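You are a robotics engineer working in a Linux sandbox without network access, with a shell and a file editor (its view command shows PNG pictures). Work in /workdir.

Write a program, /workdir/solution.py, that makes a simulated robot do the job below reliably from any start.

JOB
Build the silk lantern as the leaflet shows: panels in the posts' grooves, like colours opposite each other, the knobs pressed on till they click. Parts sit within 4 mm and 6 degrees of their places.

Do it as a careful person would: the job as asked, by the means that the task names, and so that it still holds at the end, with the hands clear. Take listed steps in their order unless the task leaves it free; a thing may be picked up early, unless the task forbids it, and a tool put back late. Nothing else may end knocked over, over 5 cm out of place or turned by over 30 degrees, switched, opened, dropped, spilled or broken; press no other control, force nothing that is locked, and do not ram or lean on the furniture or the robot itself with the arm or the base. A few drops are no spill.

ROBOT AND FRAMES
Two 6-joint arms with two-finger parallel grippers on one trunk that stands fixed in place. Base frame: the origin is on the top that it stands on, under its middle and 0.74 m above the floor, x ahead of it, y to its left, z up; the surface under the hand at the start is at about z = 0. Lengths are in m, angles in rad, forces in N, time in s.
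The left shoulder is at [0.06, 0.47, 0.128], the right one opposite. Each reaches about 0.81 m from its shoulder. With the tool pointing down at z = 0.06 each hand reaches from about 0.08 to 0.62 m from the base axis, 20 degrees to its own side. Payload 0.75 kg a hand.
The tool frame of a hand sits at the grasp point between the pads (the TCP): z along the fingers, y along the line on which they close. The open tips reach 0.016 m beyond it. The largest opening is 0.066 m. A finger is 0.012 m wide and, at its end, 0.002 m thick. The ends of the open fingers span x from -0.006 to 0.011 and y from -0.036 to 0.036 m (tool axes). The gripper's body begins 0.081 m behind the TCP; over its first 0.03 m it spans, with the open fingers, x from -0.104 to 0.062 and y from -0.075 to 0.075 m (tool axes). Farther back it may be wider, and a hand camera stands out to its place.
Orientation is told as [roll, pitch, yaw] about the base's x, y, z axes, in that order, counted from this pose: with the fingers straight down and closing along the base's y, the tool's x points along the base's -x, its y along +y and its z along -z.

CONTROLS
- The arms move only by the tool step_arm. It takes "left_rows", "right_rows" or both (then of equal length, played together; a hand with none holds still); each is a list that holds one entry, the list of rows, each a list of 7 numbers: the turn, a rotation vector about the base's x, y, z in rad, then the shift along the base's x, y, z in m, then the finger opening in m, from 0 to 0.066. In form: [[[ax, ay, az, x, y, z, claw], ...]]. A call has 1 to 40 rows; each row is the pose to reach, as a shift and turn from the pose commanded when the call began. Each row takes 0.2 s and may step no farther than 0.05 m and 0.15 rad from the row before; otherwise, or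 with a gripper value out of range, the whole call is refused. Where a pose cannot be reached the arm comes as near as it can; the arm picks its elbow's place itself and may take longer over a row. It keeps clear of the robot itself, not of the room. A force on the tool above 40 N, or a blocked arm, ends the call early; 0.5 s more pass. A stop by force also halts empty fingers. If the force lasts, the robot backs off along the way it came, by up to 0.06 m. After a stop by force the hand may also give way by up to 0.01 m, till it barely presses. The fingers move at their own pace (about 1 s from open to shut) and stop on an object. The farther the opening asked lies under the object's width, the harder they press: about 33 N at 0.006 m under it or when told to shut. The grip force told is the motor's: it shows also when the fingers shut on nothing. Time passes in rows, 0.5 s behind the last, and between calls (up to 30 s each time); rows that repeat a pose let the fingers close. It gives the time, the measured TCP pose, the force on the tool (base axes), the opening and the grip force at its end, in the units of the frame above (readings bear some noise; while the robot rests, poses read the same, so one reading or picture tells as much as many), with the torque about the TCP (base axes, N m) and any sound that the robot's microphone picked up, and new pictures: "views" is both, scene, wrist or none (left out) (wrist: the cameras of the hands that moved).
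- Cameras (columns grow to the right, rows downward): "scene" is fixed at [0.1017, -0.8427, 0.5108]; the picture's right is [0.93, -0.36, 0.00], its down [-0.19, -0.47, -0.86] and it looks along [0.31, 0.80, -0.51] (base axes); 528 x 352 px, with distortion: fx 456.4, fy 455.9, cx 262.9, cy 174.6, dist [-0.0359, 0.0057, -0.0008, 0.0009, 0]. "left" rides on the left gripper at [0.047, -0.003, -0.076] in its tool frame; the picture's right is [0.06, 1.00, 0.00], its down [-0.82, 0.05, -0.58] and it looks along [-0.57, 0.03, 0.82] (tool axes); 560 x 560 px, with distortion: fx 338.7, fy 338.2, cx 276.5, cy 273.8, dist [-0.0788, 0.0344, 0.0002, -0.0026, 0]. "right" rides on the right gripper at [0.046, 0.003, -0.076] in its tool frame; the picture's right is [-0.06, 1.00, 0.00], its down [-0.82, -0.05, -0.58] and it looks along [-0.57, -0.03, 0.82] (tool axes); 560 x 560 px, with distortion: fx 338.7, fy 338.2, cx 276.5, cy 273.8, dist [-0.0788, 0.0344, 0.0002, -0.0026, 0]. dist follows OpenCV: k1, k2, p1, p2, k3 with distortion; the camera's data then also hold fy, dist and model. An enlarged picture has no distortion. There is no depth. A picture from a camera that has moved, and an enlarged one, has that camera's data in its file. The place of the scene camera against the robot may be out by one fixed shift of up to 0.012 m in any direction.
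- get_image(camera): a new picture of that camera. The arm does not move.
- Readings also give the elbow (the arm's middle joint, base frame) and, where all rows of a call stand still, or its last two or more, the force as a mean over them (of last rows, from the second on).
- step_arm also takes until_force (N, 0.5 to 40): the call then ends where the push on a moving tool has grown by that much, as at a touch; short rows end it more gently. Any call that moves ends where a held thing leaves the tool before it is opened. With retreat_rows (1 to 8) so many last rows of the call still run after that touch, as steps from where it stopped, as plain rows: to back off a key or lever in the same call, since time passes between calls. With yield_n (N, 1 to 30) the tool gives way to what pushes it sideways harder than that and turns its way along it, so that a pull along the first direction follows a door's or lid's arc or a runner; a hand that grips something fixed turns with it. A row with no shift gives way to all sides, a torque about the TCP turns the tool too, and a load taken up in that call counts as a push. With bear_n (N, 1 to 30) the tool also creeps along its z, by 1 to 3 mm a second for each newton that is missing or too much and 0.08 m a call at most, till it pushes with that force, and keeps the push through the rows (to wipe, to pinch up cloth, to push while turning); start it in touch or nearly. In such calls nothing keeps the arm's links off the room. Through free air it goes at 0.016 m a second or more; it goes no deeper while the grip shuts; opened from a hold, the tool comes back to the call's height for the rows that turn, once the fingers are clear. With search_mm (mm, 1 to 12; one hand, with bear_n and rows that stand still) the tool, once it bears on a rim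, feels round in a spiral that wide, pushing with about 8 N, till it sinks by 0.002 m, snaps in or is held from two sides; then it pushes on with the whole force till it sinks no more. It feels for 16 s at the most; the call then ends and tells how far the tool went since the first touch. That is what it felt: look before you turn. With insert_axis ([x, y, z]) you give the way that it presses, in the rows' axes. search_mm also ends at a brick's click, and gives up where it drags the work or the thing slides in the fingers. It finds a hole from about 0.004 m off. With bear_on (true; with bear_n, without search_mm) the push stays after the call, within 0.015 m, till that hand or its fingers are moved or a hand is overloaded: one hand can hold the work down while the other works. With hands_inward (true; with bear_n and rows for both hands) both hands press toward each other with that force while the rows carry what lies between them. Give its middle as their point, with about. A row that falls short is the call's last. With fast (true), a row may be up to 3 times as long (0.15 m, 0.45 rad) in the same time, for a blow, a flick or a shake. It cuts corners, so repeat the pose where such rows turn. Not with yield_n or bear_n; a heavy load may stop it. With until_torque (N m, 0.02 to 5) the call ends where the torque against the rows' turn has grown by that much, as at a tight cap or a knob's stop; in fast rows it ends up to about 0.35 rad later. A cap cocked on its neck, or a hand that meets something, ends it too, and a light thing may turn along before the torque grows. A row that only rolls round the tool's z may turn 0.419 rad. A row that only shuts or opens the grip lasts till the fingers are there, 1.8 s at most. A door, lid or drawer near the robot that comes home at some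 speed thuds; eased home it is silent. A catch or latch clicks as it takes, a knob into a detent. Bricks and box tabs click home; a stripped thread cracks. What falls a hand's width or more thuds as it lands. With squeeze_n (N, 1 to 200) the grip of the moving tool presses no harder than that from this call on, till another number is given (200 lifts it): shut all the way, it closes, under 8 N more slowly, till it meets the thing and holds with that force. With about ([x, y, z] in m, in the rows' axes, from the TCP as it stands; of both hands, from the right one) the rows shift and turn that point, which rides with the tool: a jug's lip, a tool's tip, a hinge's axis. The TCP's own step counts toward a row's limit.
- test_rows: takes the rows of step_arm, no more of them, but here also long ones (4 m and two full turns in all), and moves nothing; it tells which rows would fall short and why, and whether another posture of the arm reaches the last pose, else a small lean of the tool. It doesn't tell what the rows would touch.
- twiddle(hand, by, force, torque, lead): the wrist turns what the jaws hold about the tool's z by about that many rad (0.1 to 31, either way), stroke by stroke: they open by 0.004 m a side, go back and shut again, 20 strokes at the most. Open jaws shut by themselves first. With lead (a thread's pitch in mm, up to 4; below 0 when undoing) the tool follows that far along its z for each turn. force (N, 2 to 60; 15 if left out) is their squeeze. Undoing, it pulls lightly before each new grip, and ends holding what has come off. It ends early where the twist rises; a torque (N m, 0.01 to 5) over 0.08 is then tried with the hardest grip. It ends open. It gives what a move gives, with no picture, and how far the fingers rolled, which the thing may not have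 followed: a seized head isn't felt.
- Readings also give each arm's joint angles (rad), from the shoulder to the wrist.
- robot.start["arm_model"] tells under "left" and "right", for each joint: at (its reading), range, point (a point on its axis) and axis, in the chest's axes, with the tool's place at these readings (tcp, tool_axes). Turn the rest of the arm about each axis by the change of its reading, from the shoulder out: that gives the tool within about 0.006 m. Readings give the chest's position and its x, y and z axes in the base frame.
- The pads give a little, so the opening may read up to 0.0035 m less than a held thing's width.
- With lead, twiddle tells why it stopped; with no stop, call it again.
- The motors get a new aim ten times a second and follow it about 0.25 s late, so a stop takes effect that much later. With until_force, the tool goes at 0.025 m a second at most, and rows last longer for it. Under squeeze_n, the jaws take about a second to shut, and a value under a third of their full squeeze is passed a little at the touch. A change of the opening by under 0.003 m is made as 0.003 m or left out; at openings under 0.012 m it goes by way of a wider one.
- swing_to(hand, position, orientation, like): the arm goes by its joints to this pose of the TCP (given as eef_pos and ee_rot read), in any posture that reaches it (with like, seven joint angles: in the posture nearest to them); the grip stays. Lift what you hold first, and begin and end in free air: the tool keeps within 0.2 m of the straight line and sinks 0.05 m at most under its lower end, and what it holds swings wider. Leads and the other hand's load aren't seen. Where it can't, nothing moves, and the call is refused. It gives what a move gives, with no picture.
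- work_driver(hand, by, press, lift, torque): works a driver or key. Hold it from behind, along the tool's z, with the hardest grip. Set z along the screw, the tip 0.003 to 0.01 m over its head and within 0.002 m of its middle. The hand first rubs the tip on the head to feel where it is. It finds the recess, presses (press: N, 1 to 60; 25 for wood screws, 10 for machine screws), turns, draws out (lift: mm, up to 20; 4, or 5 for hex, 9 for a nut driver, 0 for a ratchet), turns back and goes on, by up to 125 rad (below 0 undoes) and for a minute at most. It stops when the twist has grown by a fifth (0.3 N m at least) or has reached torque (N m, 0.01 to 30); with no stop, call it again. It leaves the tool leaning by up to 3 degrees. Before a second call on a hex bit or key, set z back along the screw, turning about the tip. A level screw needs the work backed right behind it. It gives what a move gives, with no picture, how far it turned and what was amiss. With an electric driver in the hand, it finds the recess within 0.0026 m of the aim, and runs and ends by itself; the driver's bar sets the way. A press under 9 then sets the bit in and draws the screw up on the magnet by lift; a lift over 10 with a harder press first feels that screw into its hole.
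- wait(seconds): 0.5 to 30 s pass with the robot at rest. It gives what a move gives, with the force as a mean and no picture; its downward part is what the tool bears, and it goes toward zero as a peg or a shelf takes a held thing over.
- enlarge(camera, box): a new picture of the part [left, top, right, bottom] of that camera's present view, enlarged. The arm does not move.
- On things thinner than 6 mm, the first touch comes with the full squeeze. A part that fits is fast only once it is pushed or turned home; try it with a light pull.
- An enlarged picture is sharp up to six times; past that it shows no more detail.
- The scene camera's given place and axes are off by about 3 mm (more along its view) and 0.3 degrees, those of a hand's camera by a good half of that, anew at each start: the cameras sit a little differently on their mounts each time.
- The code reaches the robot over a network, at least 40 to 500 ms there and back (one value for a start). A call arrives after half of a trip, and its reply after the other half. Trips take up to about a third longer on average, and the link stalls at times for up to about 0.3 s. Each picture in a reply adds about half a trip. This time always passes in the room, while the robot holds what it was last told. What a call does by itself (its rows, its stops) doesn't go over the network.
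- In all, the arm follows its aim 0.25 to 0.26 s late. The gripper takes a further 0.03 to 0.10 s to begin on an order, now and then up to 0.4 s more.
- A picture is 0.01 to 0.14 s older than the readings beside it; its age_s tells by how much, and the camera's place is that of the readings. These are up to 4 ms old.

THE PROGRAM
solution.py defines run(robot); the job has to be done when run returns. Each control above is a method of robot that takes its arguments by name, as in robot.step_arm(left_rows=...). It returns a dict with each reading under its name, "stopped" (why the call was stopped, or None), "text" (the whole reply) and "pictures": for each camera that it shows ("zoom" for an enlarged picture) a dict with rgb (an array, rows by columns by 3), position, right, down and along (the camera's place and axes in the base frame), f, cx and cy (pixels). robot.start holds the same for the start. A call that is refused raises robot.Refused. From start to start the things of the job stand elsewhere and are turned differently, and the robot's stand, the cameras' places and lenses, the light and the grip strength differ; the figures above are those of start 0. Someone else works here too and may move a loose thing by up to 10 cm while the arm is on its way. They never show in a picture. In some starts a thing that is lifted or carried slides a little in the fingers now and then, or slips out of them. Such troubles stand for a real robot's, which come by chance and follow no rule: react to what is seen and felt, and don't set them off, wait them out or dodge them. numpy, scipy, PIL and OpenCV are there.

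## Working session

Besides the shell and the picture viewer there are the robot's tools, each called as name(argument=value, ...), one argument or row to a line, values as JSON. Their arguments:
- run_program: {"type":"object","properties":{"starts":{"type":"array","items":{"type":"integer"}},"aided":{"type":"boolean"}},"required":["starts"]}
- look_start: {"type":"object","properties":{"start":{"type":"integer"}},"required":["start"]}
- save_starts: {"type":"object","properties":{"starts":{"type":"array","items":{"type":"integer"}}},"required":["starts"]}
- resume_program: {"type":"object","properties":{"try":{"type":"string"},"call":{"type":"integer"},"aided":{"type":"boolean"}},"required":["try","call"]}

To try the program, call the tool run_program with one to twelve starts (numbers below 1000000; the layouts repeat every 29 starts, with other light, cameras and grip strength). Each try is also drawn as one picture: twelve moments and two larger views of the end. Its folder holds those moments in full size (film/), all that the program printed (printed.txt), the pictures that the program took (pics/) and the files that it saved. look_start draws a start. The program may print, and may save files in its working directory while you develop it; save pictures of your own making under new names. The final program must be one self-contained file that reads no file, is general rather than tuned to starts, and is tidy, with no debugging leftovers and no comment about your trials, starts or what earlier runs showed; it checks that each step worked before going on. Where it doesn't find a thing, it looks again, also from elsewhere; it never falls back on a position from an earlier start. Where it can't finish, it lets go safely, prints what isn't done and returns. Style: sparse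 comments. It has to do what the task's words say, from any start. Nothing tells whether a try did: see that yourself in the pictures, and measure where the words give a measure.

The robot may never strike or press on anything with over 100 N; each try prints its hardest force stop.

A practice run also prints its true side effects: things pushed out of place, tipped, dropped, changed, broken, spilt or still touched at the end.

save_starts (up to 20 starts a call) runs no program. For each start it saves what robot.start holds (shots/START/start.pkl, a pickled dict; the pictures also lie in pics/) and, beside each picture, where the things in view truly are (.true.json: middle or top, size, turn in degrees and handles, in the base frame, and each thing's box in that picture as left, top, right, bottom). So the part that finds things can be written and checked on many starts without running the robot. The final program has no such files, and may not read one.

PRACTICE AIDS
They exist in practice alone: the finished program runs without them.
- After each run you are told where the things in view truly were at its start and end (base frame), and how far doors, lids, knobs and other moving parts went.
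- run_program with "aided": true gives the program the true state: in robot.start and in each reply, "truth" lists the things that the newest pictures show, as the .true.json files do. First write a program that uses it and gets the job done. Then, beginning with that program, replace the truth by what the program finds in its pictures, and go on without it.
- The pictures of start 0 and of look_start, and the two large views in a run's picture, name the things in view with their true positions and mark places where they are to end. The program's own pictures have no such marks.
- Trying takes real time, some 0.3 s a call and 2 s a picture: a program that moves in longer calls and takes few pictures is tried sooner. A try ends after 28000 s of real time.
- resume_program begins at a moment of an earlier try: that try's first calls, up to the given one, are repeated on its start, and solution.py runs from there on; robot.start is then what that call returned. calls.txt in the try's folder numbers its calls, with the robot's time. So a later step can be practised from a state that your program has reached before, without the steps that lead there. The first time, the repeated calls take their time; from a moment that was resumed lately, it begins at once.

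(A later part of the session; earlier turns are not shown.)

```bash
cd /workdir && cat src/p4_scene.py
```

```text
# ---------------------------------------------------------------- what is where

HALF = np.arange(0, 180, 4) * DEG
ON_TABLE = spread((0.01, 0.01, 3), (4, 4, 0.05))
NUDGED = spread((0.01, 0.01, 0.3), (0.5, 0.5, 0.01))
IN_STAND = {'post': spread((0.3, 0.3, 1), (0.6, 0.6, 0.2)), 'panel': spread((1.8, 0.2, 0.3), (0.7, 2.5, 0.2))}
IN_HOLDER = [pose(c * 0.03 / PITCH + Z * STAND_FLOOR) for c in CORNERS]
COUNTS = {'base': 1, 'candle': 1, 'holder': 1, 'panel': 4, 'frame': 1, 'knob': 4}

TURNED = np.arange(-44, 45, 4) * DEG
LYING = {'candle': pose((-0.024, 0, 0.019), rot_y(90 * DEG)), 'knob': pose((-0.012, 0, 0.0082), rot_y(81.6 * DEG)),
         'post': pose((-0.068, 0, 0.01), rot_y(90 * DEG)), 'panel': pose((0, 0.057, 0.0025), rot_x(90 * DEG))}


def leaflet_shape():
    s = Shape()
    s.solid([(x, y, z) for y in (-215, 215) for x, z in ((-3, 0), (125, 270), (200, 270), (200, 0))], PAPER)
    return s.done()


def leaflet_pattern():
    """Bare table before its foot and beside it, paper behind."""
    x, y = np.meshgrid(*[np.arange(-100, 101) * CELL / MM] * 2)
    before = (x > -25) & (x < -3) & (np.abs(y) < 205)
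    behind = (x > 2) & (x < 16) & (np.abs(y) < 205)
    beside = (x > 2) & (x < 16) & (np.abs(np.abs(y) - 232) < 12)
    kernel = (behind / behind.sum() - 0.8 * before / before.sum() - 0.2 * beside / beside.sum()).astype(np.float32)
    return [(WAX, 0.0, kernel), (TABLE, 0.0, -kernel)]


def groove_turn(world, views, T):
    """The quarter turn that lays the grooves of a post at T where its faces show dark middles, and whether that is sure."""
    votes, counts = np.zeros(4), np.full(4, 15)
    for view, k in itertools.product(views, range(4)):
        F = inv(view.pose()) @ T @ pose(R=rot_z(k * np.pi / 2))
        eye = inv(F)[:3, 3] - X * 0.01
        if eye[0] < max(0.02, 0.4 * abs(eye[1])):
            continue
        points = apply(F, np.array([(10, y, z) for z in range(30, 135, 5) for y in (-6.6, 0, 6.6)]) * MM)
        pixels = view.pixels(points)
        depth = cast(world.bodies(), view.pose(), points / points[:, 2:], 0.3 * MM)[0]
        good = ((depth > points[:, 2] - 2 * MM) & view.inside(pixels)).reshape(-1, 3).all(1)
        light = pick_up(view.tones, pixels[None])[0, :, 0].reshape(-1, 3)[good]
        votes[k] += (np.clip(np.minimum(light[:, 0], light[:, 2]) - light[:, 1], -0.1, 0.4) - 0.1).sum()
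        counts[k] += good.sum()
    fits = np.array([np.roll([1, 1, -1, -1], k) @ (votes / counts) for k in range(4)])
    return pose(R=rot_z(fits.argmax() * np.pi / 2)), np.diff(np.sort(fits))[-1] > 0.15


class Scene:
    """Finds the parts and keeps track of them."""

    def __init__(self, robot):
        self.robot, self.world = robot, World()
        self.right, self.left = Arm(robot, self.world, 'right'), Arm(robot, self.world, 'left')
        self.shapes = {'base': base_shape(), 'candle': candle_shape(), 'post': post_shape(), 'frame': frame_shape(),
                       'knob': knob_shape(), **{colour: panel_shape(colour) for colour in (PINK, TEAL, SILK)}}
        self.shapes['plain post'] = post_shape(())
        self.shapes['holder'] = compound([(self.shapes['plain post'], T) for T in IN_HOLDER])
        self.parts, self.views, self.base = [], [], None
        self.leaflet = Node(self.world, 'leaflet', None, pose())
        for name, low, high in (('unseen', (100, -650, 0), (800, 800, 172)), ('back', (560, -650, 0), (900, 800, 265)),
                                ('other work', (150, 290, 0), (800, 800, 60)), ('other stand', (450, 270, 0), (800, 800, 170)),
                                ('other leaflet', (560, 250, 0), (800, 800, 270)), ('pole', (-150, -45, 0), (42, 45, 600))):
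            self.world.keep_out[name] = plain_shape(low, high, BLACK), pose()
        for arm in (self.right, self.left):
            self.world.keep_out[arm.side] = plain_shape((-90, -75, -128), (75, 75, 30), BLACK), pose(arm.chain.shoulder)

    def all(self, name):
        return [part for part in self.parts if part.name == name]

    def add(self, name, T, sigma=ON_TABLE, kind=None, parent=None):
        self.parts.append(Node(self.world, name, parent, T, sigma, self.shapes[kind or name]))
        return self.parts[-1]

    def refit(self, views, parts):
        """Fits parts to earlier views, one after the other."""
        found = []
        for view in views:
            tool, now = view.camera.parent, view.camera.parent.q
            self.world.joints_moved(tool, view.q)
            found += fit(self.world, [view], parts).values()
            self.world.joints_moved(tool, now)
        return np.array(found)

    def take_in(self, view):
        """Uses one more view of the survey; the base is the first thing to be looked for."""
        self.views.append(view)
        if self.base is None:
            score, T = Plan([view]).search(pattern([(self.shapes['base'], pose())], [0.027]), TURNED, 1)[0]
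            if score < 0.75:
                return
            self.base = self.add('base', T, spread((0.01, 0.01, 4), (25, 25, 0.05)))
            self.refit(self.views[::-1], [self.base])
        else:
            fit(self.world, [view], self.parts)

    def find_parts(self, panels):
        """Looks through the views so far for what is still missing."""
        plan = Plan(self.views)
        score, T = plan.search(leaflet_pattern(), np.arange(-24, 25, 3) * DEG, 1)[0]
        if score > 0.5:
            self.leaflet.T, self.leaflet.shape = T, leaflet_shape()
            self.world.keep_out.pop('back', None)
            plan.bar(self.leaflet.shape, T)
        for name, least, heights, yaws in (('frame', 0.6, [0.009], TURNED), ('candle', 0.42, [0.025, 0.046, 0.056], [0]),
                                           ('knob', 0.5, [0.018], [0]), ('holder', 0.42, [0.09, 0.135, 0.156], TURNED)):
            for score, T in plan.search(pattern([(self.shapes[name], pose())], heights), yaws, 6, 0.02):
                if score > least and len(self.all(name)) < COUNTS[name] and self.vacant(T, 0.02):
                    self.add(name, T)
        if panels and not self.all('panel'):
            self.find_panels(plan)
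        self.parts.sort(key=lambda part: -part.shape.radius)
        self.refit(self.views, self.parts)

    def vacant(self, T, room):
        return all(norm((part.pose() - T)[:2, 3]) > room for part in self.parts)

    def find_panels(self, plan):
        parts = [(self.shapes[SILK], pose(Z * STAND_FLOOR))]
        cuts = pattern(parts, [0.07, 0.1, 0.118], WOOD) + pattern(parts, [0.1], SILK)
        first = plan.search(cuts, HALF, 1)[0][1]
        row = [(score, T) for score, T in plan.search(cuts, yaw_of(first) + np.arange(-2, 3, 2) * DEG, 12, 0.028)
               if score > 0.25 and abs((inv(first) @ T)[0, 3]) < 0.015 and norm((T - first)[:2, 3]) < 0.16][:4]
        offsets = np.sort([(inv(first) @ T)[:3, 3] for _, T in row], axis=0)
        if len(row) < 4 or np.abs(np.diff(offsets[:, 1]) - 0.046).max() > 0.014:
            return
        T = first @ pose((np.median(offsets[:, 0]), offsets[:, 1].mean(), 0))
        rack = Node(self.world, 'rack', None, T, ON_TABLE, plain_shape((-58, -90, 0), (58, 90, 28), PINE))
        panels = [self.add('panel', pose((0, y, STAND_FLOOR)), IN_STAND['panel'], SILK, rack)
                  for y in offsets[:, 1] - offsets[:, 1].mean()]
        self.refit(self.views, panels)
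        pinkness = np.array([self.pinkness(panel) for panel in panels])
        say('pinkness', pinkness)
        for panel, value in zip(panels, pinkness):
            panel.shape = self.shapes[PINK if value > np.median(pinkness) else TEAL]
        if np.diff(np.sort(pinkness))[1] < 0.25:
            self.parts = [part for part in self.parts if part not in panels]
            for node in (rack, *panels):
                node.shape = None

    def pinkness(self, panel):
        sums = {}
        for colour in (PINK, TEAL):
            panel.shape = self.shapes[colour]
            sums[colour] = np.array([colour_match(self.world, view, panel) for view in self.views])
        return np.average(sums[PINK][:, 0] - sums[TEAL][:, 0], weights=sums[PINK][:, 1] + 1)

    def track(self, views, parts, doubts, about=None, good=1.55, by_colour=True):
        """Fits parts, with ever wider doubt about the first, until they fit well.

        Gives how well (up to 2), or None if they are out of sight.
        """
        world, results = self.world, []
        saved = world.snapshot()
        for sigma in doubts:
            world.restore(saved)
            world.doubt(parts[0], sigma, about)
            shares, marks = self.refit(views, parts).T
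            colours, areas = np.array([colour_match(world, view, parts[0]) for view in views]).T
            seen = marks.sum() > 5 and areas.sum() > 60
            score = shares @ marks / (marks.sum() + 0.1)
            score += colours @ areas / (areas.sum() + 1) if by_colour else score
            results.append((seen * score - 0.04 * len(results), seen, world.snapshot()))
            say('   track', parts[0].name, shares, marks.astype(int), colours, areas.astype(int))
            if results[-1][0] > good or not results[0][1]:
                break
        score, seen, state = max(results, key=lambda result: result[0])
        world.restore(state if score > 1.0 else saved)
        return score if seen else None

    def peek(self, arm, target, distance, way=-Z, within=45 * DEG, ignore=(), floor=0.07):
        """Takes the camera to where it sees the target, and gives its view; None if there is no such place."""
        if not arm.held:
            arm.claw = WIDE
        q = arm.viewpoint(np.array(target), distance, way, within, floor, ignore)
        if q is None:
            return None
        arm.travel(q)
        return arm.look()

    def park(self, arm):
        q = arm.chain.solve(pose(arm.chain.shoulder + (0.24, 0, 0.17), TOOL_DOWN))
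        if norm(q - arm.q) > 0.05:
            arm.travel(q)

    def survey(self):
        right, left = self.right, self.left
        for arm in (left, right):
            arm.resume()
            arm.rise(max(0.005, 0.26 - arm.pose()[2, 3]))
        self.park(left)
        for jitter in (0, 0.05, 0.08):
            for arm, targets in ((right, ((0.3, -0.22), (0.2, -0.2), (0.24, -0.45), (0.42, -0.48), (0.58, -0.44), (0.5, -0.22),
                                          (0.42, -0.02), (0.22, 0.0))), (left, ((0.27, -0.02), (0.33, -0.12), (0.3, 0.12), (0.45, 0.08)))):
                for number, target in enumerate(targets):
                    view = self.peek(arm, np.r_[target + RNG.normal(size=2) * jitter, 0.03], 0.4)
                    if view:
                        if number < 2 and not jitter:
                            fit(self.world, [view], arm.fingers)
                        self.take_in(view)
                self.park(arm)
                self.find_parts(panels=arm is left)
            missing = [name for name, count in COUNTS.items() if len(self.all(name)) < count]
            if not missing:
                break
        else:
            raise Trouble('not found: ' + ', '.join(missing))
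        del self.world.keep_out['unseen']
        holder = self.all('holder')[0]
        turns = self.find_grooves(holder, IN_HOLDER, self.views)
        self.parts.remove(holder)
        holder.shape = plain_shape((-50, -50, 0), (50, 50, 28), PINE)
        for T, turn in zip(IN_HOLDER, turns):
            self.add('post', T @ turn, IN_STAND['post'], parent=holder)

    def find_grooves(self, body, posts, earlier=()):
        """Looks from near at the posts that stand at these poses in a body. Gives the quarter turn of each."""
        right, middle, views = self.right, body.pose()[:3, 3], []
        ways = [body.pose()[:3, :3] @ unit(c) for c in CORNERS]
        for way in sorted(ways, key=lambda way: way @ (right.chain.shoulder - middle)):
            view = self.peek(right, middle + Z * 0.1, 0.24, unit(way * 0.6 - Z), 20 * DEG, [body])
            if view:
                self.track([view], [body], [ON_TABLE * 0.5, ON_TABLE * 2])
                views.append(view)
            turns, sure = zip(*(groove_turn(self.world, [*views, *earlier], body.pose() @ T) for T in posts))
            if all(sure) and len(views) > 1:
                break
        return turns

    # ------------------------------------------------------------ lost things

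    def circle(self, thing, middle, radius, count, distance, floor):
        """Views of points round a middle, each looking inward."""
        views = []
        for angle in RNG.uniform(0, 7) + np.arange(count) * 2 * np.pi / count:
            outward = rot_z(angle)[:, 0]
            target = np.clip(middle + radius * outward, (0.1, -0.52, 0.01), (0.56, 0.2, 0.17))
            arm, other = (self.left, self.right) if target[1] > 0 and not self.left.held else (self.right, self.left)
            self.park(other)
            views.append(self.peek(arm, target, distance, -Z - 0.5 * outward, 50 * DEG, [thing], floor))
        return [view for view in views if view]

    def seek(self, thing, homes):
        """Looks in ever wider circles for a thing that has fallen or was moved. homes are (parent, pose) to try first."""
        near, views = apply(thing.pose(), thing.shape.middle) * (1, 1, 0) + Z * 0.03, []
        for radius, count in ((0.05, 3), (0.14, 4), (0.25, 6), (0.36, 8)):
            views += self.circle(thing, near, radius, count, 0.32, 0.15)
            for closer in range(3):
                sure = self.recognise(thing, homes, views)
                if sure > 1 and closer:
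                    self.park(self.left)
                    return
                if sure < 0.4 or closer == 2:
                    break
                views += self.circle(thing, apply(thing.pose(), thing.shape.middle), 0, 2, 0.17 + thing.shape.radius, 0.07)
        raise Defeat('cannot find the ' + thing.name)

    def evidence(self, node, views):
        bodies = [body for body in self.world.bodies() if body.shape.stuff[0] != BLACK]
        shape = compound([(body.shape, inv(node.pose()) @ body.pose()) for body in bodies
                          if body.within(node) and body.shape.stuff[0] != PINE])
        return Evidence(views, [body for body in bodies if not (body.within(node) or body.within(self.left.tool))], shape)

    def choose(self, node, trials, evidence, views):
        """Puts a node at the best of the trials (parent, pose, doubt, favour). Gives how sure that is; over 1 will do."""
        world, saved, results = self.world, self.world.snapshot(), []
        for parent, T, sigma, favour in trials:
            world.restore(saved)
            world.place(node, parent, T, np.zeros(6))
            if evidence.scores(node.pose()[None])[0] > 0.08:
                middle = apply(node.pose(), node.shape.middle)
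                best = sorted(views, key=lambda view: -evidence.worth(view, middle))[:4]
                edges = self.track(best, [part for part in self.parts if part.within(node)], [sigma], node.level(), by_colour=False)
                colours = evidence.scores(node.pose()[None])[0]
                say('   guess', node.name, favour, edges or 0.0, colours, middle * 1000, tilt_of(node.pose()) / DEG)
                results.append((colours + 0.4 * (edges or 0) + favour, min(colours / 0.3, (edges or 0) / 1.1), world.snapshot()))
        _, sure, state = max(results, key=lambda result: result[0], default=(0, 0, saved))
        world.restore(state)
        return sure

    def recognise(self, thing, homes, views):
        """Puts a lost thing, and the stand that it is in, where they fit the views best. Gives how sure that is."""
        stand, sure = thing if thing is self.base else thing.parent, 0
        if stand:
            evidence = self.evidence(stand, views)
            trials = [(None, T, ON_TABLE * 1.5, 0) for T in evidence.search([stand.T[:3, :3]], 40 * DEG)]
            sure = self.choose(stand, [(None, stand.T, NUDGED, 0.15), *trials], evidence, views)
        if thing is not stand:
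            if thing.name == 'post':
                thing.shape = self.shapes['plain post']
            evidence = self.evidence(thing, views)
            rests = [T[:3, :3] for T in (pose(), LYING.get(thing.name, pose()))]
            trials = [(parent, T, spread((tilt, tilt, 1), (tilt, tilt, tilt)), 0.2 - 0.02 * tilt) for parent, T in homes for tilt in (0.7, 3)]
            trials += [(None, T, spread((0.01, 0.01, 6), (4, 4, 0.05)), 0.1) for T in evidence.search(rests)]
            trials += [(None, T, spread(6, 4), 0) for T in evidence.search()]
            sure = self.choose(thing, trials, evidence, views)
            if thing.name == 'post' and thing.parent:
                thing.shape = self.shapes['post']
            if thing.name in ('panel', 'frame') and thing.pose()[2, 2] < 0:
                self.world.place(thing, None, thing.pose() @ pose(2 * thing.shape.middle, rot_y(np.pi)), spread(1, 1))
        say('note', 'found', thing.name, sure, apply(thing.pose(), thing.shape.middle) * 1000, tilt_of(thing.pose()) / DEG)
        return sure
```

```bash
cd /workdir && cat src/p5_grasps.py
```

```text
# ---------------------------------------------------------------- grips and seats

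class Kind:
    """How one kind of part is held and seated. Lengths are given in mm.

    It enters its seat at the height entry, lined up to within so much at its feet, and goes down by stages.
    """

    def __init__(self, width, open_by, squeeze, lift, entry, within, stages, feet, turns, sights):
        self.width, self.open, self.squeeze, self.lift = width * MM, (width + open_by) * MM, squeeze, lift * MM
        self.entry, self.within, self.stages, self.feet = entry, within * MM, np.array(stages) * MM, np.array(feet) * MM
        self.turns, self.sights = turns, [points * MM for points in sights]


POST_TOP = SOCKET_FLOOR + POST_WOOD
PIN_TOP = SOCKET_FLOOR + POST_TIP
HOVER = 0.03
KINDS = {
    'candle': Kind(38, 24, 20, 35, BASE_TOP, 0.5, (6, 10, 15, 22), [(0, 0, 0)], 24, [square(22, 0)]),
    'post': Kind(20, 16, 30, 36, BASE_TOP, 0.45, (5.5, 9.5, 15, 22), square(10, 0), 1, [square(16, 0)]),
    'panel': Kind(5, 22, 30, 40, POST_TOP, 0.4, (4.2, 8.2, 15, 50, 115), [(-48, 0, 0), (48, 0, 0)], 2,
                  [square(16, 0, (-54, 0)), square(16, 0, (54, 0))]),
    'frame': Kind(28, 24, 200, 35, PIN_TOP, 0.7, (10, 14, 22), square(54, 0), 4, []),
    'knob': Kind(22, 20, 200, 30, PIN_TOP, 0.6, (6.5,), [(0, 0, 0)], 24, [square(16, 0)]),
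}


def grasp(point, yaw, lean, overlap):
    """The tool's pose in a part, with the fingertips overlap beyond the point. Lengths in mm.

    At yaw 0 the camera is on the part's -x side; a lean above 0 tips the hand away from that side.
    """
    R = rot_z(yaw) @ rot_y(lean * DEG) @ TOOL_DOWN
    return pose((rot_z(yaw) @ point - R @ (2.5, 0, 16 - overlap)) * MM, R)


def grasps(name):
    """The ways to hold a part for seating it, each with a cost."""
    turns = {'post': 4}.get(name, KINDS[name].turns)
    for k, lean in itertools.product(range(turns), (0, -8, 8, -15, 15, -23, 23, -32, 32, -42, 42, -52, 52)):
        yaw, cost, steep = 2 * np.pi * k / turns, (lean / 20) ** 2, abs(lean) > 40
        if name == 'candle':
            yield grasp((0, 0, 39), yaw, lean, 9), 0.5 * cost
        elif name == 'post':
            yield grasp((0, 0, 123), yaw, lean, 6 if steep else 12), cost
        elif name == 'knob':
            yield grasp((0, 0, 18), yaw, lean, 5 if steep else 7), 0.5 * cost
        elif name == 'panel':
            if abs(lean) <= 15:
                yield grasp((-33 if lean > 10 else -27, 0, 109.5), yaw, lean, 11), cost * 2
        else:
            for side, (x, extra) in itertools.product((-54, 54), ((-22, 0), (-5, 0.5))):
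                yield grasp((x, side, 7), yaw, lean, 4.5), cost + extra


def cross_grasps(name):
    """The ways to take a part that lies on its side, from above."""
    heights = {'post': (68, 40, 100, 15, 123), 'candle': (24, 38, 10), 'knob': (17,)}[name]
    for yaw, lean, z in itertools.product(np.arange(0, 360, 90 if name == 'post' else 30), (90, 70, 110, -90, -70, -110), heights):
        yield grasp((0, 0, z), yaw * DEG, lean, 5), (abs(lean) / 20 - 4.5) ** 2 + abs(z - heights[0]) / 50


def side_grasps():
    """The ways to hold a panel by a side bar, which leave its top to the other hand."""
    for yaw, sign, lean, z in itertools.product((0, np.pi), (-1, 1), (35, 45, 55, 65, 78), (55, 75)):
        yield grasp((43.5 * sign, 0, z), yaw, lean * sign, 14), 0.1 * (z < 70)


def corner_grasps():
    for yaw, sign, lean in itertools.product((0, np.pi), (-1, 1), (0, 12, 25, 40)):
        yield grasp((39 * sign, 0, 105), yaw, lean * sign, 12), 0.3


def rim_grasps():
    """The ways to take a panel anywhere on its rim, also with the jaws askew to its faces."""
    for yaw, k, along, swing, askew in itertools.product((0, np.pi), range(4), (-0.8, -0.4, 0, 0.4, 0.8), (0, -30, 30, -55, 55),
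                                                         (0, -15, 15, -28, 28, -41, 41)):
        if abs(swing) < 40 or swing * along > 40:
            point = rot_y(k * np.pi / 2) @ (along * (43.5, 52.5)[k % 2], 0, (52.5, 43.5)[k % 2]) + (0, 0, 57)
            G = grasp(point, yaw, 90 * k + swing, 8) @ pose(Z * 0.01, rot_x(askew * DEG)) @ pose((0, -askew * 0.07 * MM, -0.01))
            yield G, (askew / 28) ** 2 + 0.5 * (swing / 55) ** 2 + 0.3 * along ** 2


def squared(G):
    """A grasp on a panel as it is once the pads lie on its faces."""
    y, z = Y * np.sign(G[1, 1]), unit(G[:3, 2] * (1, 0, 1))
    return pose(apply(G, Z * 0.01) * (1, 0, 1) - z * 0.01, np.c_[np.cross(y, z), y, z])


class Seat:
    """A place in the lantern. It follows the posts that it hangs on."""

    def __init__(self, base, name, T, posts=()):
        self.base, self.name, self.T, self.posts = base, name, T, posts
        self.part = self.opposite = None
        self.turns = [pose(R=rot_z(a)) for a in np.linspace(0, 2 * np.pi, KINDS[name].turns, endpoint=False)]

    def supports(self):
        return [seat.part for seat in self.posts]

    def pose(self, depth=0.0):
        """The posts give way to a part that is well inside."""
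        T = self.base.pose() @ self.T
        if not self.posts or depth > 0.02:
            return T
        height = KINDS[self.name].entry - SOCKET_FLOOR
        tops = apply(inv(T), [apply(seat.part.pose(), Z * height) for seat in self.posts])[:, :2]
        meant = apply(inv(self.T), [seat.T[:3, 3] for seat in self.posts])[:, :2]
        twist = np.sum(meant[:, 0] * tops[:, 1] - meant[:, 1] * tops[:, 0]) / (np.sum(meant ** 2) + 1e-6)
        return T @ pose(np.r_[tops.mean(0), 0], rot_z(twist))

    def depth(self):
        return KINDS[self.name].entry - self.T[2, 3]

    def holds(self, part):
        """Whether a part is measured to sit in this place."""
        off = inv(self.base.pose() @ self.T) @ part.pose()
        turned = tilt_of(off) if len(self.turns) > 4 else min(norm(turn_of(off @ turn)) for turn in self.turns)
        return norm(off[:3, 3]) < 3.5 * MM and turned < 5 * DEG


class Spot:
    """A bare place on the table."""

    def __init__(self, T, turns):
        self.T, self.turns = T, [pose(R=rot_z(2 * np.pi * k / turns)) for k in range(turns)]

    def pose(self):
        return self.T

    def depth(self):
        return 0.01


def lantern_seats(base):
    turns = [rot_z(k * np.pi / 2) for k in range(4)]
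    posts = [Seat(base, 'post', pose(c + Z * SOCKET_FLOOR, R)) for c, R in zip(CORNERS, turns)]
    panels = [Seat(base, 'panel', pose(R @ (0, -PITCH, BASE_TOP), R), (posts[k], posts[k - 3])) for k, R in enumerate(turns)]
    for k, seat in enumerate(panels):
        seat.opposite = panels[k - 2]
    knobs = [Seat(base, 'knob', pose(c + Z * (POST_TOP + FRAME_H)), (post,)) for c, post in zip(CORNERS, posts)]
    return [Seat(base, 'candle', pose(Z * SOCKET_FLOOR)), *posts, *panels, Seat(base, 'frame', pose(Z * POST_TOP), posts), *knobs]


class Reach:
    """Judges strokes of a hand, upright or along the tool, remembering what it has worked out."""

    def __init__(self, arm, ignore=(), upright=True):
        self.arm, self.ignore, self.upright, self.strains, self.rooms = arm, ignore, upright, {}, {}

    def away(self, T):
        return Z if self.upright else -T[:3, 2]

    def strain(self, T, height):
        key = (T.round(3) + 0.0).tobytes(), height
        if key not in self.strains:
            low = self.arm.strain(T)
            self.strains[key] = max(low, self.arm.strain(shifted(T, self.away(T) * height))) if low < np.inf else low
        return self.strains[key]

    def free(self, T, height, opening, part, need=3 * MM):
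        key = (T.round(3) + 0.0).tobytes(), height
        if key not in self.rooms:
            qs = self.arm.line(T, shifted(T, self.away(T) * height))
            self.rooms[key] = -1 if qs is None else self.arm.clearance(qs, [part, *self.ignore], opening, floor=-3 * MM).min()
        return self.rooms[key] > need

    def can_take(self, part, T, limit):
        """Whether a part at T could be picked up at a cost under the limit."""
        kind = KINDS[part.name]
        return any(cost < limit and cost + self.strain(T @ G, kind.lift) < limit and self.free(T @ G, kind.lift, kind.open, part)
                   for G, cost in grasps(part.name))


def placings(reach, G, seats):
    """For a grasp: (strain, seat, turn of the part in it, the tool's pose there), for each way that is in reach."""
    for seat, T in seats:
        for turn in seat.turns:
            tool = T @ turn @ G
            strain = reach.strain(tool, seat.depth() + HOVER)
            if strain < np.inf:
                yield strain, seat, turn, tool


def plans(arm, part, seats, T=None, limit=np.inf, ways=None):
    """Each (grasp, seat, turn) that takes a part from T to a seat, best first; without T, from anywhere."""
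    kind, reach, options, given = KINDS[part.name], Reach(arm), [], set()
    seats = [(seat, seat.pose()) for seat in seats]
    for G, cost in ways or grasps(part.name):
        if T is not None:
            cost += reach.strain(T @ G, kind.lift)
        if cost < limit:
            options += [(cost + strain, G, *rest) for strain, *rest in placings(reach, G, seats)]
    for cost, G, seat, turn, tool in sorted(options, key=lambda option: option[0]):
        if cost < limit and id(G) not in given and (T is None or reach.free(T @ G, kind.lift, kind.open, part)) \
                and reach.free(tool, seat.depth() + HOVER, kind.width + 10 * MM, part, 1.5 * MM):
            given.add(id(G))
            yield G, seat, turn


def best_plan(arm, part, seats, limit=np.inf, ways=None):
    """The best plan for a part that rests or is in this hand, or None."""
    if arm.held is part:
        return next(plans(arm, part, seats, None, limit, [(inv(part.T), 0)]), None)
    return next(plans(arm, part, seats, part.pose(), limit, ways), None)


def apart(arm, own, G):
    """Whether a hand can come in for the grasp G on a panel that another has by its own."""
    stroke, opening = np.array([G @ pose(-Z * z) for z in (0, 0.03, 0.06)]), KINDS['panel'].open
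    return all(gaps(shape, stroke @ T, arm.hand(own, opening)).min() > 0.022 for shape, T in arm.hand(pose(), opening))


def holds(arm, part):
    """The (grasp, cost) by which a hand has a panel, or could take it to pass it on."""
    if arm.held is part:
        return [(inv(part.T), 0)]
    kind, reach, T = KINDS['panel'], Reach(arm), part.pose()
    ways = sorted(((G, cost + reach.strain(T @ G, kind.lift)) for G, cost in (*side_grasps(), *corner_grasps())), key=lambda way: way[1])
    return list(itertools.islice(((G, cost) for G, cost in ways
                                  if cost < np.inf and reach.free(T @ G, kind.lift, kind.open, part)), 20))


def meeting(giver, taker, part, wanted):
    """Where a hand can hold a panel out for one of the wanted grasps: (its own grasp, its joint angles there, that one)."""
    kind, yours, mine = KINDS['panel'], Reach(taker, upright=False), holds(giver, part)
    others = giver.world.things(but=[part])
    for limit, sway in ((2, 0), (3, 0.4), (4, 2), (6, 2)):
        places = np.array([pose(middle, rot_of(RNG.normal(size=3) * sway) @ rot_z(RNG.uniform(0, 7))) @ pose(-Z * PANEL_H / 2)
                           for middle in RNG.uniform((0.17, -0.13, 0.11), (0.43, 0.13, 0.32), (2500, 3))])
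        places = places[gaps(part.shape, places, others) > 0.035]
        for G in wanted:
            pairs = [(cost + yours.strain(H @ G, 0.045) + giver.strain(H @ own) + 2 * H[2, 3], own, H)
                     for own, cost in mine if apart(giver, own, G) for H in places if yours.strain(H @ G, 0.045) < limit]
            for cost, own, H in sorted(pairs, key=lambda pair: pair[0])[:150]:
                if cost > limit or not yours.free(H @ G, 0.06, kind.open, part, 0.016):
                    continue
                q = giver.tool.joints_for(H @ own, 0.03)
                if q is not None and giver.clearance([q], load=(part, inv(own)), floor=0.03)[0] > 0.03:
                    with giver.imagine(q, kind.width):
                        if Reach(taker, upright=False).free(H @ G, 0.06, kind.open, part, 0.014):
                            return own, q, G
    return None


def hardest_panel(arm, seats, shift):
    """The strain of the worst panel seat, were the base shifted."""
    reach = Reach(arm)
    return max(min(cost + reach.strain(shifted(seat.pose(1.0) @ G, shift), seat.depth() + HOVER) for G, cost in grasps('panel'))
               for seat in seats if seat.name == 'panel')


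# ---------------------------------------------------------------- fallen panels

SPREAD = 0.06


def rim_hold(arms, part, T):
    """The best (arm, grasp) for a panel that lies anyhow at T, or None."""
    kind, ways, options = KINDS['panel'], [(G, cost) for G, cost in rim_grasps() if (T @ G)[2, 2] < 0.1], []
    for arm in arms:
        toward, up = Reach(arm, upright=False), Reach(arm)
        for G, cost in ways:
            if min(apply(T @ G, finger.shape.cloud + Y * side * kind.open / 2)[:, 2].min() for finger, side in zip(arm.fingers, (-1, 1))) > -2 * MM:
                options.append((cost + toward.strain(T @ G, kind.lift) + up.strain(T @ G, 0.06) / 2 + 0.4 * RNG.random(), G, toward, up))
    options = sorted((option for option in options if option[0] < 8), key=lambda option: option[0])
    for need, (_, G, toward, up) in itertools.product((7 * MM, MM), options):
        if toward.free(T @ G, kind.lift, kind.open, part, need) and up.free(T @ G, 0.06, kind.width, part, MM):
            return toward.arm, G
    return None


def flat_pose(T):
    """The level frame on the table under the middle of a panel that lies at T."""
    return pose(apply(T, Z * PANEL_H / 2) * (1, 1, 0), rot_z(yaw_of(T)))


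def sides(level):
    """For a flat panel: each frame under its middle with x across an edge, and half its length along that x."""
    return [(level @ pose(R=rot_z(k * np.pi / 2)), (PANEL_W, PANEL_H)[k % 2] / 2) for k in range(4)]


def works(arm, tools, opening, part):
    """The strain of a row of tool poses at the table; infinite if the hand would meet anything but the part."""
    strain = 0
    for T in tools:
        strain = max(strain, arm.strain(T))
        if strain > 3:
            return np.inf
    qs = np.array([arm.tool.joints_for(T) for T in tools])
    smooth = np.abs(np.diff(qs, axis=0)).max() < 1.3
    return strain if smooth and arm.clearance(qs, [part], opening, floor=-0.02).min() > 2 * MM else np.inf


class Scoop:
    """Takes up a flat panel whose far edge has a backstop: a stand, or else a pad of the other hand.

    A pad lifts the near edge by friction, rolls until one of its corners is underneath, and slides in.
    """

    OPEN = 0.032
    # the panel's rise, the hand's lean against it, its roll and yaw (deg); the share of the preload; the overlap (mm)
    STEPS = np.array([(0, 18, 0, -6, 1, 0), (18, 24, 0, -6, 1, 0), (18, 24, 30, -19, 1, 0), (18, 24, 30, 0, 1, 0)])

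    def __init__(self, arm, frame, half, side, way=0, rise=30):
        self.arm, self.frame, self.half, self.side, self.way, self.rise = arm, frame, half, side, way, rise
        self.helper, self.stop, self.gap = None, None, 0

    def tilted(self, rise):
        return self.frame @ pose(X * (self.half + self.gap), rot_y(rise * DEG)) @ pose(-X * self.half)

    def tool(self, rise=0, lean=18, roll=0, yaw=-6, preload=0, overlap=0):
        square_on = rot_z(self.side * np.pi / 2) @ TOOL_DOWN
        R = rot_z(self.way * yaw * DEG) @ rot_y(-lean * DEG) @ rot_x(self.way * roll * DEG) @ square_on
        corner = np.array([2.5 - 5 * self.side * self.way, self.side * self.OPEN / 2 / MM, 16 - overlap]) * MM
        push = preload * (0.02 if self.helper else 0.014)
        return self.tilted(rise) @ pose((push - self.half, 0, 0.6 * MM) - R @ corner, R)

    def start(self):
        return shifted(self.tool(), -self.frame[:3, 0] * (self.gap + 7 * MM))

    def tools(self, count=1):
        """The tool's poses from the first press on, count to a step."""
        steps = np.r_[self.STEPS, [(10 + self.rise / 2, 52, 20, 0, 0.85, 0), (self.rise, 80, 0, 0, 0, 14)]]
        return [self.tool(*step) for step in [steps[0], *np.concatenate(np.linspace(steps[:-1], steps[1:], count + 1, axis=1)[:, 1:])]]


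def wall_gap(frame, half, walls):
    """How far a flat panel is from a wall that lies squarely ahead of it, or None."""
    ahead = np.arange(-4, 16) * MM
    points = np.array([apply(frame, np.outer(half + ahead, X) + (0, y, 3 * MM)) for y in (-0.02, 0.02)])
    for wall in walls:
        inside = wall.shape.distance(apply(inv(wall.pose()), points)) < 0
        if inside[:, -1].all() and np.ptp(inside.argmax(1)) <= 5:
            return ahead[inside.argmax(1)].mean()
    return None


def best_scoop(arms, part, level, walls):
    """The best way to scoop up a panel that lies flat at this level pose, or None."""
    options = []
    for (frame, half), (arm, other) in itertools.product(sides(level), (arms, arms[::-1])):
        gap, stops = wall_gap(frame, half, walls), [(0.5, None)]
        if gap is None:
            stops = [Scoop(other, frame @ pose(X * 3 * MM, rot_z(np.pi)), half, side).tool(lean=52, yaw=0) for side in (-1, 1)]
            stops = [(works(other, [T @ pose(-Z * 0.03), shifted(T, Z * 0.03), T], Scoop.OPEN, part), shifted(T, Z * MM)) for T in stops]
        cost, stop = min(stops, key=lambda pair: pair[0])
        for side, way, rise in itertools.product((-1, 1), (-1, 1), (30,) if gap is None else (35, 60)) if cost < np.inf else ():
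            scoop = Scoop(arm, frame, half, side, way, rise)
            scoop.helper, scoop.stop, scoop.gap = (other, stop, 3 * MM) if gap is None else (None, None, gap)
            tools = [shifted(scoop.start(), Z * 0.04), scoop.start(), *scoop.tools()]
            with other.imagine(other.q if stop is None else other.tool.joints_for(stop), Scoop.OPEN):
                options.append((cost + works(arm, tools + [shifted(tools[-1], Z * 0.06)], Scoop.OPEN, part) + 0.3 * RNG.random(), scoop))
    cost, scoop = min(options, key=lambda option: option[0], default=(np.inf, None))
    return scoop if cost < np.inf else None


class Push:
    """A stroke of two fingertips against an edge of a flat panel, which passes through the given frames."""

    def __init__(self, frames, half):
        self.frames, self.half = frames, half
        self.arm = self.hand = None

    def between(self, count):
        return [blend(A, B, t) for A, B in zip(self.frames, self.frames[1:]) for t in np.linspace(0, 1, count)]

    def start(self):
        return self.frames[0] @ pose(-X * 8 * MM) @ self.hand

    def assign(self, arms, part, others):
        """Chooses the hand. False if there is none, or if the panel would meet any of the others."""
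        x, y = self.half / MM, (PANEL_W + PANEL_H) / 2 / MM - self.half / MM
        room = gaps(plain_shape((-x, -y, 0), (x, y, 5), WOOD), np.array(self.between(7)), others)
        if room.min() < min(room[0] - MM, 3 * MM):
            return False
        options = []
        for arm, yaw, lean in itertools.product(arms, (0, np.pi), (13, 0)):
            R = rot_y(-lean * DEG) @ rot_z(yaw) @ TOOL_DOWN
            self.hand = pose((-self.half, 0, 10 * MM * np.sin(lean * DEG)) - R @ (2.5 - 5 * np.cos(yaw), 0, 16) * MM, R)
            tools = [shifted(self.start(), Z * 0.04), self.start(), *(F @ self.hand for F in self.between(4))]
            options.append((works(arm, tools, SPREAD, part) + 0.1 * yaw, arm, self.hand))
        cost, self.arm, self.hand = min(options, key=lambda option: option[0])
        return cost < np.inf


def strokes(frame, half, walls):
    """The (cost, frames, wall) of pushes along a frame's x: by some lengths, or until the panel lies flush with a wall."""
    for far in (0.025, 0.05, 0.08, 0.12, 0.17):
        yield 0.08 + far, [frame, frame @ pose(X * far)], None
    for wall, side in itertools.product(walls, range(4)):
        depth, width = np.roll(wall.shape.cloud[:, :2].max(0), side)
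        W = wall.pose() @ pose(R=rot_z(side * np.pi / 2)) @ pose(-X * depth)
        skew = yaw_of(inv(W) @ frame)
        corner = np.array([half, -np.sign(skew) * ((PANEL_W + PANEL_H) / 2 - half), 0])
        x, y, _ = apply(inv(W) @ frame, corner)
        far, y = -x / np.cos(skew), y - x * np.tan(skew)
        if abs(skew) < 50 * DEG and -4 * MM < far < 0.2 and abs(y - corner[1]) < width - 0.025 and (abs(y) < width - 6 * MM or abs(skew) < 0.1):
            yield 0.12 + far, [frame] + [W @ pose(Y * y, rot_z(skew * share)) @ pose(-corner) for share in (1, 0.5, 0)], wall


def next_push(arms, part, level, walls, light=()):
    """The first of up to three pushes that bring a flat panel to where it can be scooped up, or None."""
    queue, seen = [], set()

    def branch(level, cost, path):
        for k, (frame, half) in enumerate(sides(level)):
            if len(path) < 3 and not (path and half == path[-1].half):
                queue.extend((cost + more, k, wall, path + [Push(frames, half)]) for more, frames, wall in strokes(frame, half, walls))
        queue.sort(key=lambda item: -item[0])

    branch(level, 0, [])
    while queue and len(seen) < 120:
        cost, k, wall, path = queue.pop()
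        end = path[-1].frames[-1] @ pose(R=rot_z(-k * np.pi / 2))
        key = (*np.rint(end[:2, 3] / 0.02), round(yaw_of(end) / 0.2), wall)
        if key not in seen and path[-1].assign(arms, part, part.world.things(but=[part, wall, *light])):
            if best_scoop(arms, part, end, walls):
                return path[0]
            seen.add(key)
            branch(end, cost, path)
    return None
```

```bash
cd /workdir && sed -n 1,330p src/p6_job.py
```

```text
# ---------------------------------------------------------------- the job

SEATED = {'candle': spread((0.2, 0.2, 1), (0.4, 0.4, 1)), 'post': spread((0.2, 0.2, 0.8), (0.25, 0.25, 0.2)),
          'panel': spread((0.3, 0.1, 0.3), (0.6, 0.5, 0.3)), 'frame': spread((0.2, 0.2, 0.5), (0.7, 0.7, 0.4)),
          'knob': spread((1, 1, 1), (0.6, 0.6, 0.5))}
SLID = spread((0.1, 2.5, 0.1), (1.5, 0.05, 2))
BLURRED = spread((0.3, 0.5, 0.3), (0.1, 0.1, 0.3))
SIDEWAYS = np.array([1, 0, 1, 0, 1, 0])
AWKWARD = 1.5


class Builder(Scene):

    def __init__(self, robot):
        super().__init__(robot)
        self.seats, self.homes, self.lost, self.setbacks = [], {}, [], 0

    def built(self):
        return [self.base] + [seat.part for seat in self.seats if seat.part]

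    # ------------------------------------------------------------ taking and setting down

    def holder(self, part):
        return next((arm for arm in (self.right, self.left) if arm.held is part), None)

    def take(self, arm, part, G, upright=True):
        """Closes the hand on a part by the grasp G, coming from above or else along the fingers."""
        kind, reach = KINDS[part.name], Reach(arm, upright=upright)
        above = reach.away(part.pose() @ G)
        if not self.holder(part):
            self.homes[part] = [(part.parent, part.T)]
        arm.claw = kind.open
        height = next((h for h in (0.06, 0.045) if reach.strain(part.pose() @ G, h) < 2
                       and reach.free(part.pose() @ G, h, kind.open, part)), kind.lift)
        arm.travel(arm.tool.joints_for(shifted(part.pose() @ G, above * height)))
        for height in (0.022, 0.0):
            before = part.pose()
            self.world.doubt(part, spread((0.5, 0, 0), 0) * (part.name == 'panel'))
            score = self.track([arm.look()], [part], [ON_TABLE * k for k in (0.3, 1, 2.5)], part.level(above))
            if score is not None and score < 1.2 or norm((part.pose() - before)[:3, 3]) > 0.02:
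                raise Astray(part)
            arm.straight(shifted(part.pose() @ G, above * (height + 3 * MM)), 0.008)
        miss = arm.settle(part.pose() @ G, np.zeros((1, 3)), 0.9 * MM, 3, above)
        arm.grip(0.0, kind.squeeze)
        say('grip', part.name, arm.opening / MM, miss / MM, (inv(G) @ inv(part.pose()) @ arm.pose())[:3, 3] / MM)
        askew = 0.02 * norm(G[::2, 1]) * (part.name == 'panel')
        if not max(1.5 * MM, kind.width - 4.2 * MM) < arm.opening < kind.width + 2.2 * MM + askew:
            arm.grip(kind.open)
            raise Astray(part, 'was missed')
        self.hold(arm, part, G)

    def hold(self, arm, part, G):
        """Takes a part to be where the closed pads put it."""
        off = inv(arm.pose()) @ part.pose() @ G
        G = squared(G) if part.name == 'panel' else G
        self.world.place(part, arm.tool, pose(off[:3, 3] * (1, 0, 1), rot_y(turn_of(off)[1])) @ inv(G), np.zeros(6))
        self.world.doubt(part, spread((1.5 if part.name in ('knob', 'candle') else 0.3, 1, 0.3), (0.8, 0.3, 0.8)), G)
        arm.held = part
        self.G = G  # dev

    def pick(self, arm, part, G):
        kind, in_lantern = KINDS[part.name], part.parent is self.base
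        self.take(arm, part, G)
        arm.rise(max(kind.lift, (kind.entry + 0.03 - part.pose()[2, 3]) * in_lantern), 0.006)

    def let_go(self, arm, by=0.012):
        part, arm.held = arm.held, None
        self.world.place(part, None, part.pose(), spread(1, 1.5))
        arm.grip(min(WIDE, KINDS[part.name].width + by))

    def set_down(self, arm, T):
        part = arm.held
        arm.travel(arm.tool.joints_for(shifted(T @ inv(part.T), Z * 0.04)))
        self.track([arm.look()], [part], [SLID * k for k in (0.6, 1.5, 4)], arm.pads(), 1.65)
        arm.straight(shifted(T @ inv(part.T), Z * 6 * MM), 0.008)
        arm.straight(shifted(T @ inv(part.T), -Z * MM), 0.002, learn=0, rest=1)
        self.let_go(arm)
        self.world.place(part, None, T, ON_TABLE)
        arm.rise(0.05, 0.008)

    @contextlib.contextmanager
    def foresight(self):
        """Gives the right hand's reach as it will be once the lantern stands."""
        self.world.keep_out['lantern'] = plain_shape((-70, -70, 0), (70, 70, 185), BLACK), self.base.pose()
        try:
            yield Reach(self.right, self.all('post') + self.all('panel'))
        finally:
            del self.world.keep_out['lantern']

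    def bare_spots(self, part, lying=False):
        """Places on the table from which the right hand takes a part with ease; a lying one points to its shoulder."""
        disc = cv2.circle(np.zeros((29, 29), np.float32), (14, 14), 14, 1, -1)
        places = Plan(self.views, (0.08, -0.54), (0.48, 0.14)).search([(TABLE, 0.0, disc / disc.sum())], count=70, apart=0.035)
        places = [T for score, T in places if score > 0.6]
        if lying:
            places = [T @ pose(R=rot_z(np.arctan2(y, x) + swing)) @ LYING[part.name] for T in places for swing in (0, -0.6, 0.6)
                      for x, y, _ in [self.right.chain.shoulder - T[:3, 3]]]
        places = np.array(places).reshape(-1, 4, 4)
        others = self.world.things(but=[part])
        with self.foresight() as reach:
            return [Spot(T, 4 if lying and part.name == 'post' else 12) for T in places[gaps(part.shape, places, others) > 0.03]
                    if reach.can_take(part, T, 8 if lying else 0.2)]

    def set_aside(self, part, lying=False):
        """Stands or lays a part on a bare spot, with either hand. False if neither can."""
        spots = self.bare_spots(part, lying)
        for arm in (self.right, self.left):
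            if self.holder(part) not in (arm, None):
                continue
            if arm is self.left:
                self.park(self.right)
            plan = best_plan(arm, part, spots, ways=cross_grasps(part.name) if lying else None)
            if plan:
                G, spot, turn = plan
                say('note', 'aside', lying, part.name, arm.side, spot.T[:2, 3], G[:3, 2])
                if not arm.held:
                    self.pick(arm, part, G)
                self.set_down(arm, spot.T @ turn)
                self.park(self.left)
                return True
        return False

    def stand_up(self, part):
        """Stands a part on a bare spot. If it lies awkwardly, it is first laid elsewhere."""
        return self.set_aside(part) or part.name in LYING and self.set_aside(part, lying=True) and self.set_aside(part)

    # ------------------------------------------------------------ seating

    def steady(self):
        """A post that nothing touches stands upright in its socket."""
        for seat in self.seats:
            if seat.name == 'post' and seat.part:
                off = inv(seat.T) @ seat.part.T
                top = apply(off, Z * POST_WOOD) * (1, 1, 0)
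                foot = np.clip(top, -0.6 * MM, 0.6 * MM)
                R = rot_of(np.cross(Z, np.clip(top - foot, -3 * MM, 3 * MM)) * 0.4 / POST_WOOD) @ rot_z(np.clip(yaw_of(off), -0.05, 0.05))
                self.world.place(seat.part, self.base, seat.T @ pose(foot, R), SEATED['post'])

    def landmarks(self, but=()):
        return [part for part in self.built() if part.name not in ('panel', 'knob') and part not in but]

    def follow_lantern(self, view, but=()):
        """Measures the lantern in a view. Gives the parts that served as landmarks."""
        self.steady()
        fixed = self.landmarks(but)
        score = self.track([view], fixed, [NUDGED * k for k in (1, 5, 16)], good=1.4, by_colour=False)
        if score is not None and score < 1.05:
            raise Astray(self.base)
        return fixed

    def inspect(self):
        """Measures the lantern from above."""
        arm, top = self.right, apply(self.base.pose(), Z * POST_TOP)
        view = self.peek(arm, top, 0.27, within=25 * DEG, ignore=self.built()) or self.peek(arm, top, 0.25, ignore=self.built())
        if view:
            fixed = self.follow_lantern(view)
            fit(self.world, [zoom for zoom in [arm.zoom(apply(self.base.pose(), square(0.07, POST_TOP)))] if zoom], fixed)
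        say('inspect', [np.r_[apply(inv(s.T) @ s.part.T, Z * POST_WOOD)[:2] / MM, yaw_of(inv(s.T) @ s.part.T) / DEG] for s in self.seats[1:5] if s.name == 'post' and s.part])

    def gauge(self, arm, earlier=None):
        """Finds how a panel sits between the pads, from its top corners or, given a list of earlier views, also its foot.

        Gives the enlarged views and how far the corners were off.
        """
        part, world, whole = arm.held, self.world, earlier is not None
        near = np.sign(apply(inv(part.T), arm.camera.T[:3, 3])[0])
        corners = (np.array([(-48, 0, 114), (48, 0, 114), (48, 0, 0)]) * (near, 1, 1) * MM)[:2 + whole]
        zooms = [arm.zoom(apply(part.pose(), corners[:1]), 140), arm.zoom(apply(part.pose(), corners[1:]), 150 + 70 * whole)]
        if not all(zooms):
            raise Trouble('the panel has swung out of view')
        for _ in range(1 + 2 * whole):
            T = inv(arm.camera.T) @ part.T
            ends = [bar_end([pair[k > 0] for pair in [zooms, *(earlier or ())]], T, corner, k != 1, 0.7 * (not whole))
                    for k, corner in enumerate(corners)]
            ways, misses, scores = map(np.array, zip(*ends))
            say('  gauge', misses / MM, scores)
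            off = np.abs(misses).max() if scores.min() > 1.05 else np.inf
            if whole or 0.6 * MM < off < np.inf:
                world.doubt(part, SLID * (1, 1, 1, 1, 0, 1), arm.pads())
                A = adjoint(inv(T)) @ world.relative(part, arm.camera)
                world.update(np.c_[np.cross(corners, ways), ways] @ A, misses, np.where(scores > 1.05, 0.1, 10) * MM)
            if whole:
                world.doubt(part, BLURRED * SIDEWAYS, arm.pads())
                fit(world, zooms, [part])
            if off < 0.4 * MM:
                break
        return zooms, off

    def sight(self, arm, seat, close=True, touching=False):
        """Measures the held part and its seat. Gives how far a panel's corners were off."""
        part, kind, world = arm.held, KINDS[seat.name], self.world
        view = arm.look()
        fixed = self.follow_lantern(view, seat.supports() if touching else ())
        zooms, off = [], 0
        if seat.name != 'panel':
            score = self.track([view], [part], [SLID * k for k in (0.6, 1.5, 4)], arm.pads(), 1.65)
            if score is not None and score < 1.1:
                raise Trouble('cannot tell how the %s sits in the hand' % part.name)
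        elif part.pose()[2, 3] > POST_TOP - 0.012:
            zooms, off = self.gauge(arm)
        if close:
            marks = Marks(world, view, part).points
            zooms += [arm.zoom(apply(part.pose(), points)) for points in kind.sights
                      if (norm(marks - points.mean(0)) < np.ptp(points[:, 0])).any()]
            world.doubt(part, BLURRED * (SIDEWAYS if seat.name == 'panel' else 1), arm.pads())
            world.doubt(self.base, NUDGED)
            fine = fit(world, [zoom for zoom in zooms if zoom], fixed + [part])
            say('  zoom', [(b.name, *f) for b, f in fine.items() if f[1]])
        say('sight', turn_of(part.T @ self.G) / DEG, (part.T @ self.G)[:3, 3] / MM)
        return off

    def seat_it(self, arm, seat, turn):
        part, kind = arm.held, KINDS[seat.name]

        def aim(depth, offset=np.eye(4)):
            return shifted(seat.pose(depth) @ offset @ turn @ inv(part.T), Z * (seat.depth() - depth))

        def sunk():
            return seat.depth() - apply(inv(seat.pose()) @ part.pose(), kind.feet)[:, 2].max()

        def state():
            return apply(inv(seat.pose() @ turn) @ part.pose(), kind.feet[:2]) / MM - (kind.feet[:2] + Z * seat.depth()) / MM

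        def backdrops():
            """Shifts toward the lantern's middle at which a panel's foot stands out, best against the table."""
            outside = [y for y in (-0.042, -0.048, -0.054) for T in [aim(-HOVER - 4 * MM, pose(Y * y))]
                       if arm.strain(T) < 1.5 and arm.clearance([arm.tool.joints_for(T)])[0] > 0.012]
            return outside + [0.019, 0.025, 0.031]

        def line_up(attempt):
            if seat.name == 'panel':
                earlier = []
                for k, inward in enumerate(backdrops() + backdrops()[:2]):
                    arm.straight(aim(-HOVER - (12, 3)[k % 2] * MM, pose(Y * inward)))
                    zooms, off = self.gauge(arm, earlier)
                    if earlier and off < 0.4 * MM:
                        break
                    earlier = [zooms]
                else:
                    raise Trouble('cannot tell how the panel sits in the hand')
                arm.straight(aim(-HOVER), 0.006)
                self.sight(arm, seat, False)
                arm.settle(aim(-0.026), apply(part.T, kind.feet), MM, 4)
            for height in (9 * MM, 4 * MM):
                arm.straight(aim(-height), 0.004)
                if MM < self.sight(arm, seat) < np.inf or sunk() < -height - 4 * MM:
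                    return False
            x, y, yaw = RNG.normal(size=3) * np.clip(attempt - 1, 0, 3) * (0.17 * MM, 0.17 * MM, 0.15 * DEG)
            miss = arm.settle(aim(-1.8 * MM, pose((x, y, 0), rot_z(yaw))), apply(part.T, kind.feet), kind.within)
            say('settled', seat.name, attempt, miss / MM, state())
            return True

        def lower(depth, first):
            arm.straight(shifted(arm.pose(), Z * (sunk() - depth)) if first else aim(depth), 0.0015 if depth < 0.015 else 0.004, learn=0)
            felt = sunk()
            self.sight(arm, seat, False, touching=True)
            say('  stage', depth / MM, felt / MM, sunk() / MM, state())
            if depth > 0.1:
                return sunk() > depth - 0.025
            return sunk() > 0.95 * depth - 2 * MM and (depth > 0.015 or felt - sunk() < 1.5 * MM)

        height = 0.04 if arm.strain(aim(-0.04)) < 1.5 else HOVER
        arm.travel(arm.tool.joints_for(aim(-height, pose(Y * backdrops()[0] * (seat.name == 'panel')))))
        for attempt in range(6):
            self.sight(arm, seat, False)
            if line_up(attempt) and all(lower(depth, depth == kind.stages[0]) for depth in kind.stages):
                break
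            arm.rise(sunk() + (HOVER if seat.name == 'panel' else 0.012), 0.004)
        else:
            raise Trouble('the %s does not go in' % seat.name)

    def press(self, arm):
        """Pushes straight down, harder step by step, until something clicks. Gives whether it did."""
        start = T = arm.pose()
        for _ in range(18):
            T = shifted(T, (start - arm.pose())[:3, 3] * (0.6, 0.6, 0) - Z * 2 * MM)
            if 'snap' in arm.sounds or not arm.follow([arm.tool.joints_for(T)], step=0.003, learn=0, rest=1):
                break
            say('press', (arm.pose() - start)[:3, 3] / MM, arm.reply['right_ft_force'])
        arm.follow([arm.q], learn=0)
        return 'snap' in arm.sounds

    def tamp(self, arm, knob):
        """Presses on a knob with the shut fingertips. Gives whether it clicked."""
        top, reach = apply(knob.pose(), Z * 0.025), Reach(arm)
        ways = [(cost + reach.strain(T, 0.03), T) for G, cost in grasps('knob')
                for T in [pose(top - G[:3, :3] @ (2.5 * MM, 0, 16 * MM), G[:3, :3])]]
        cost, T = min(ways, key=lambda way: way[0])
        arm.claw = 0.0
        arm.travel(arm.tool.joints_for(shifted(T, Z * 0.03)))
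        arm.settle(shifted(T, Z * 3 * MM), np.zeros((1, 3)), MM, 3)
        arm.straight(T, 0.002)
        clicked = self.press(arm)
        arm.rise(0.04, 0.008)
        return clicked

    def leave(self, arm, seat, turn):
        """Lets go of a seated part and checks that it stays."""
        part = arm.held
        self.let_go(arm)
        self.world.place(part, self.base, inv(self.base.pose()) @ seat.pose() @ turn, SEATED[seat.name])
        self.homes[part] = [(self.base, part.T)]
        seat.part = part
        arm.rise(0.05, 0.008)
        view = arm.look()
        self.follow_lantern(view)
        score = self.track([view], [part], [np.zeros(6)])
        say('seated', seat.name, score, turn_of(inv(seat.T @ turn) @ part.T) / DEG, (inv(seat.T @ turn) @ part.T)[:3, 3] / MM)
        if score is not None and score < 1.3 or not seat.holds(part):
            seat.part = None
            raise Astray(part)

    # ------------------------------------------------------------ fallen things

    def touch_down(self, arm, T):
        """Lowers the fingertips on the table near the pose T. Gives the shift from there to a light touch."""
        arm.straight(shifted(T, Z * 6 * MM), 0.008)
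        arm.straight(shifted(T, -Z * 3.5 * MM), 0.002, learn=0)
        say('touch', arm.side, (arm.pose() - T)[:3, 3] / MM, arm.reply[arm.side + '_ft_force'])
        return Z * ((arm.pose() - T)[2, 3] - 0.8 * MM)

    def hover(self, arm, part, T, opening):
        """Takes a hand above the pose T and measures a flat panel from there. Gives how that moved it."""
        before, arm.claw = part.pose(), opening
        arm.travel(arm.tool.joints_for(shifted(T, Z * 0.04)))
        self.track([arm.look()], [part], [ON_TABLE * k for k in (0.3, 1)], part.level())
        return flat_pose(part.pose()) @ inv(flat_pose(before))
```

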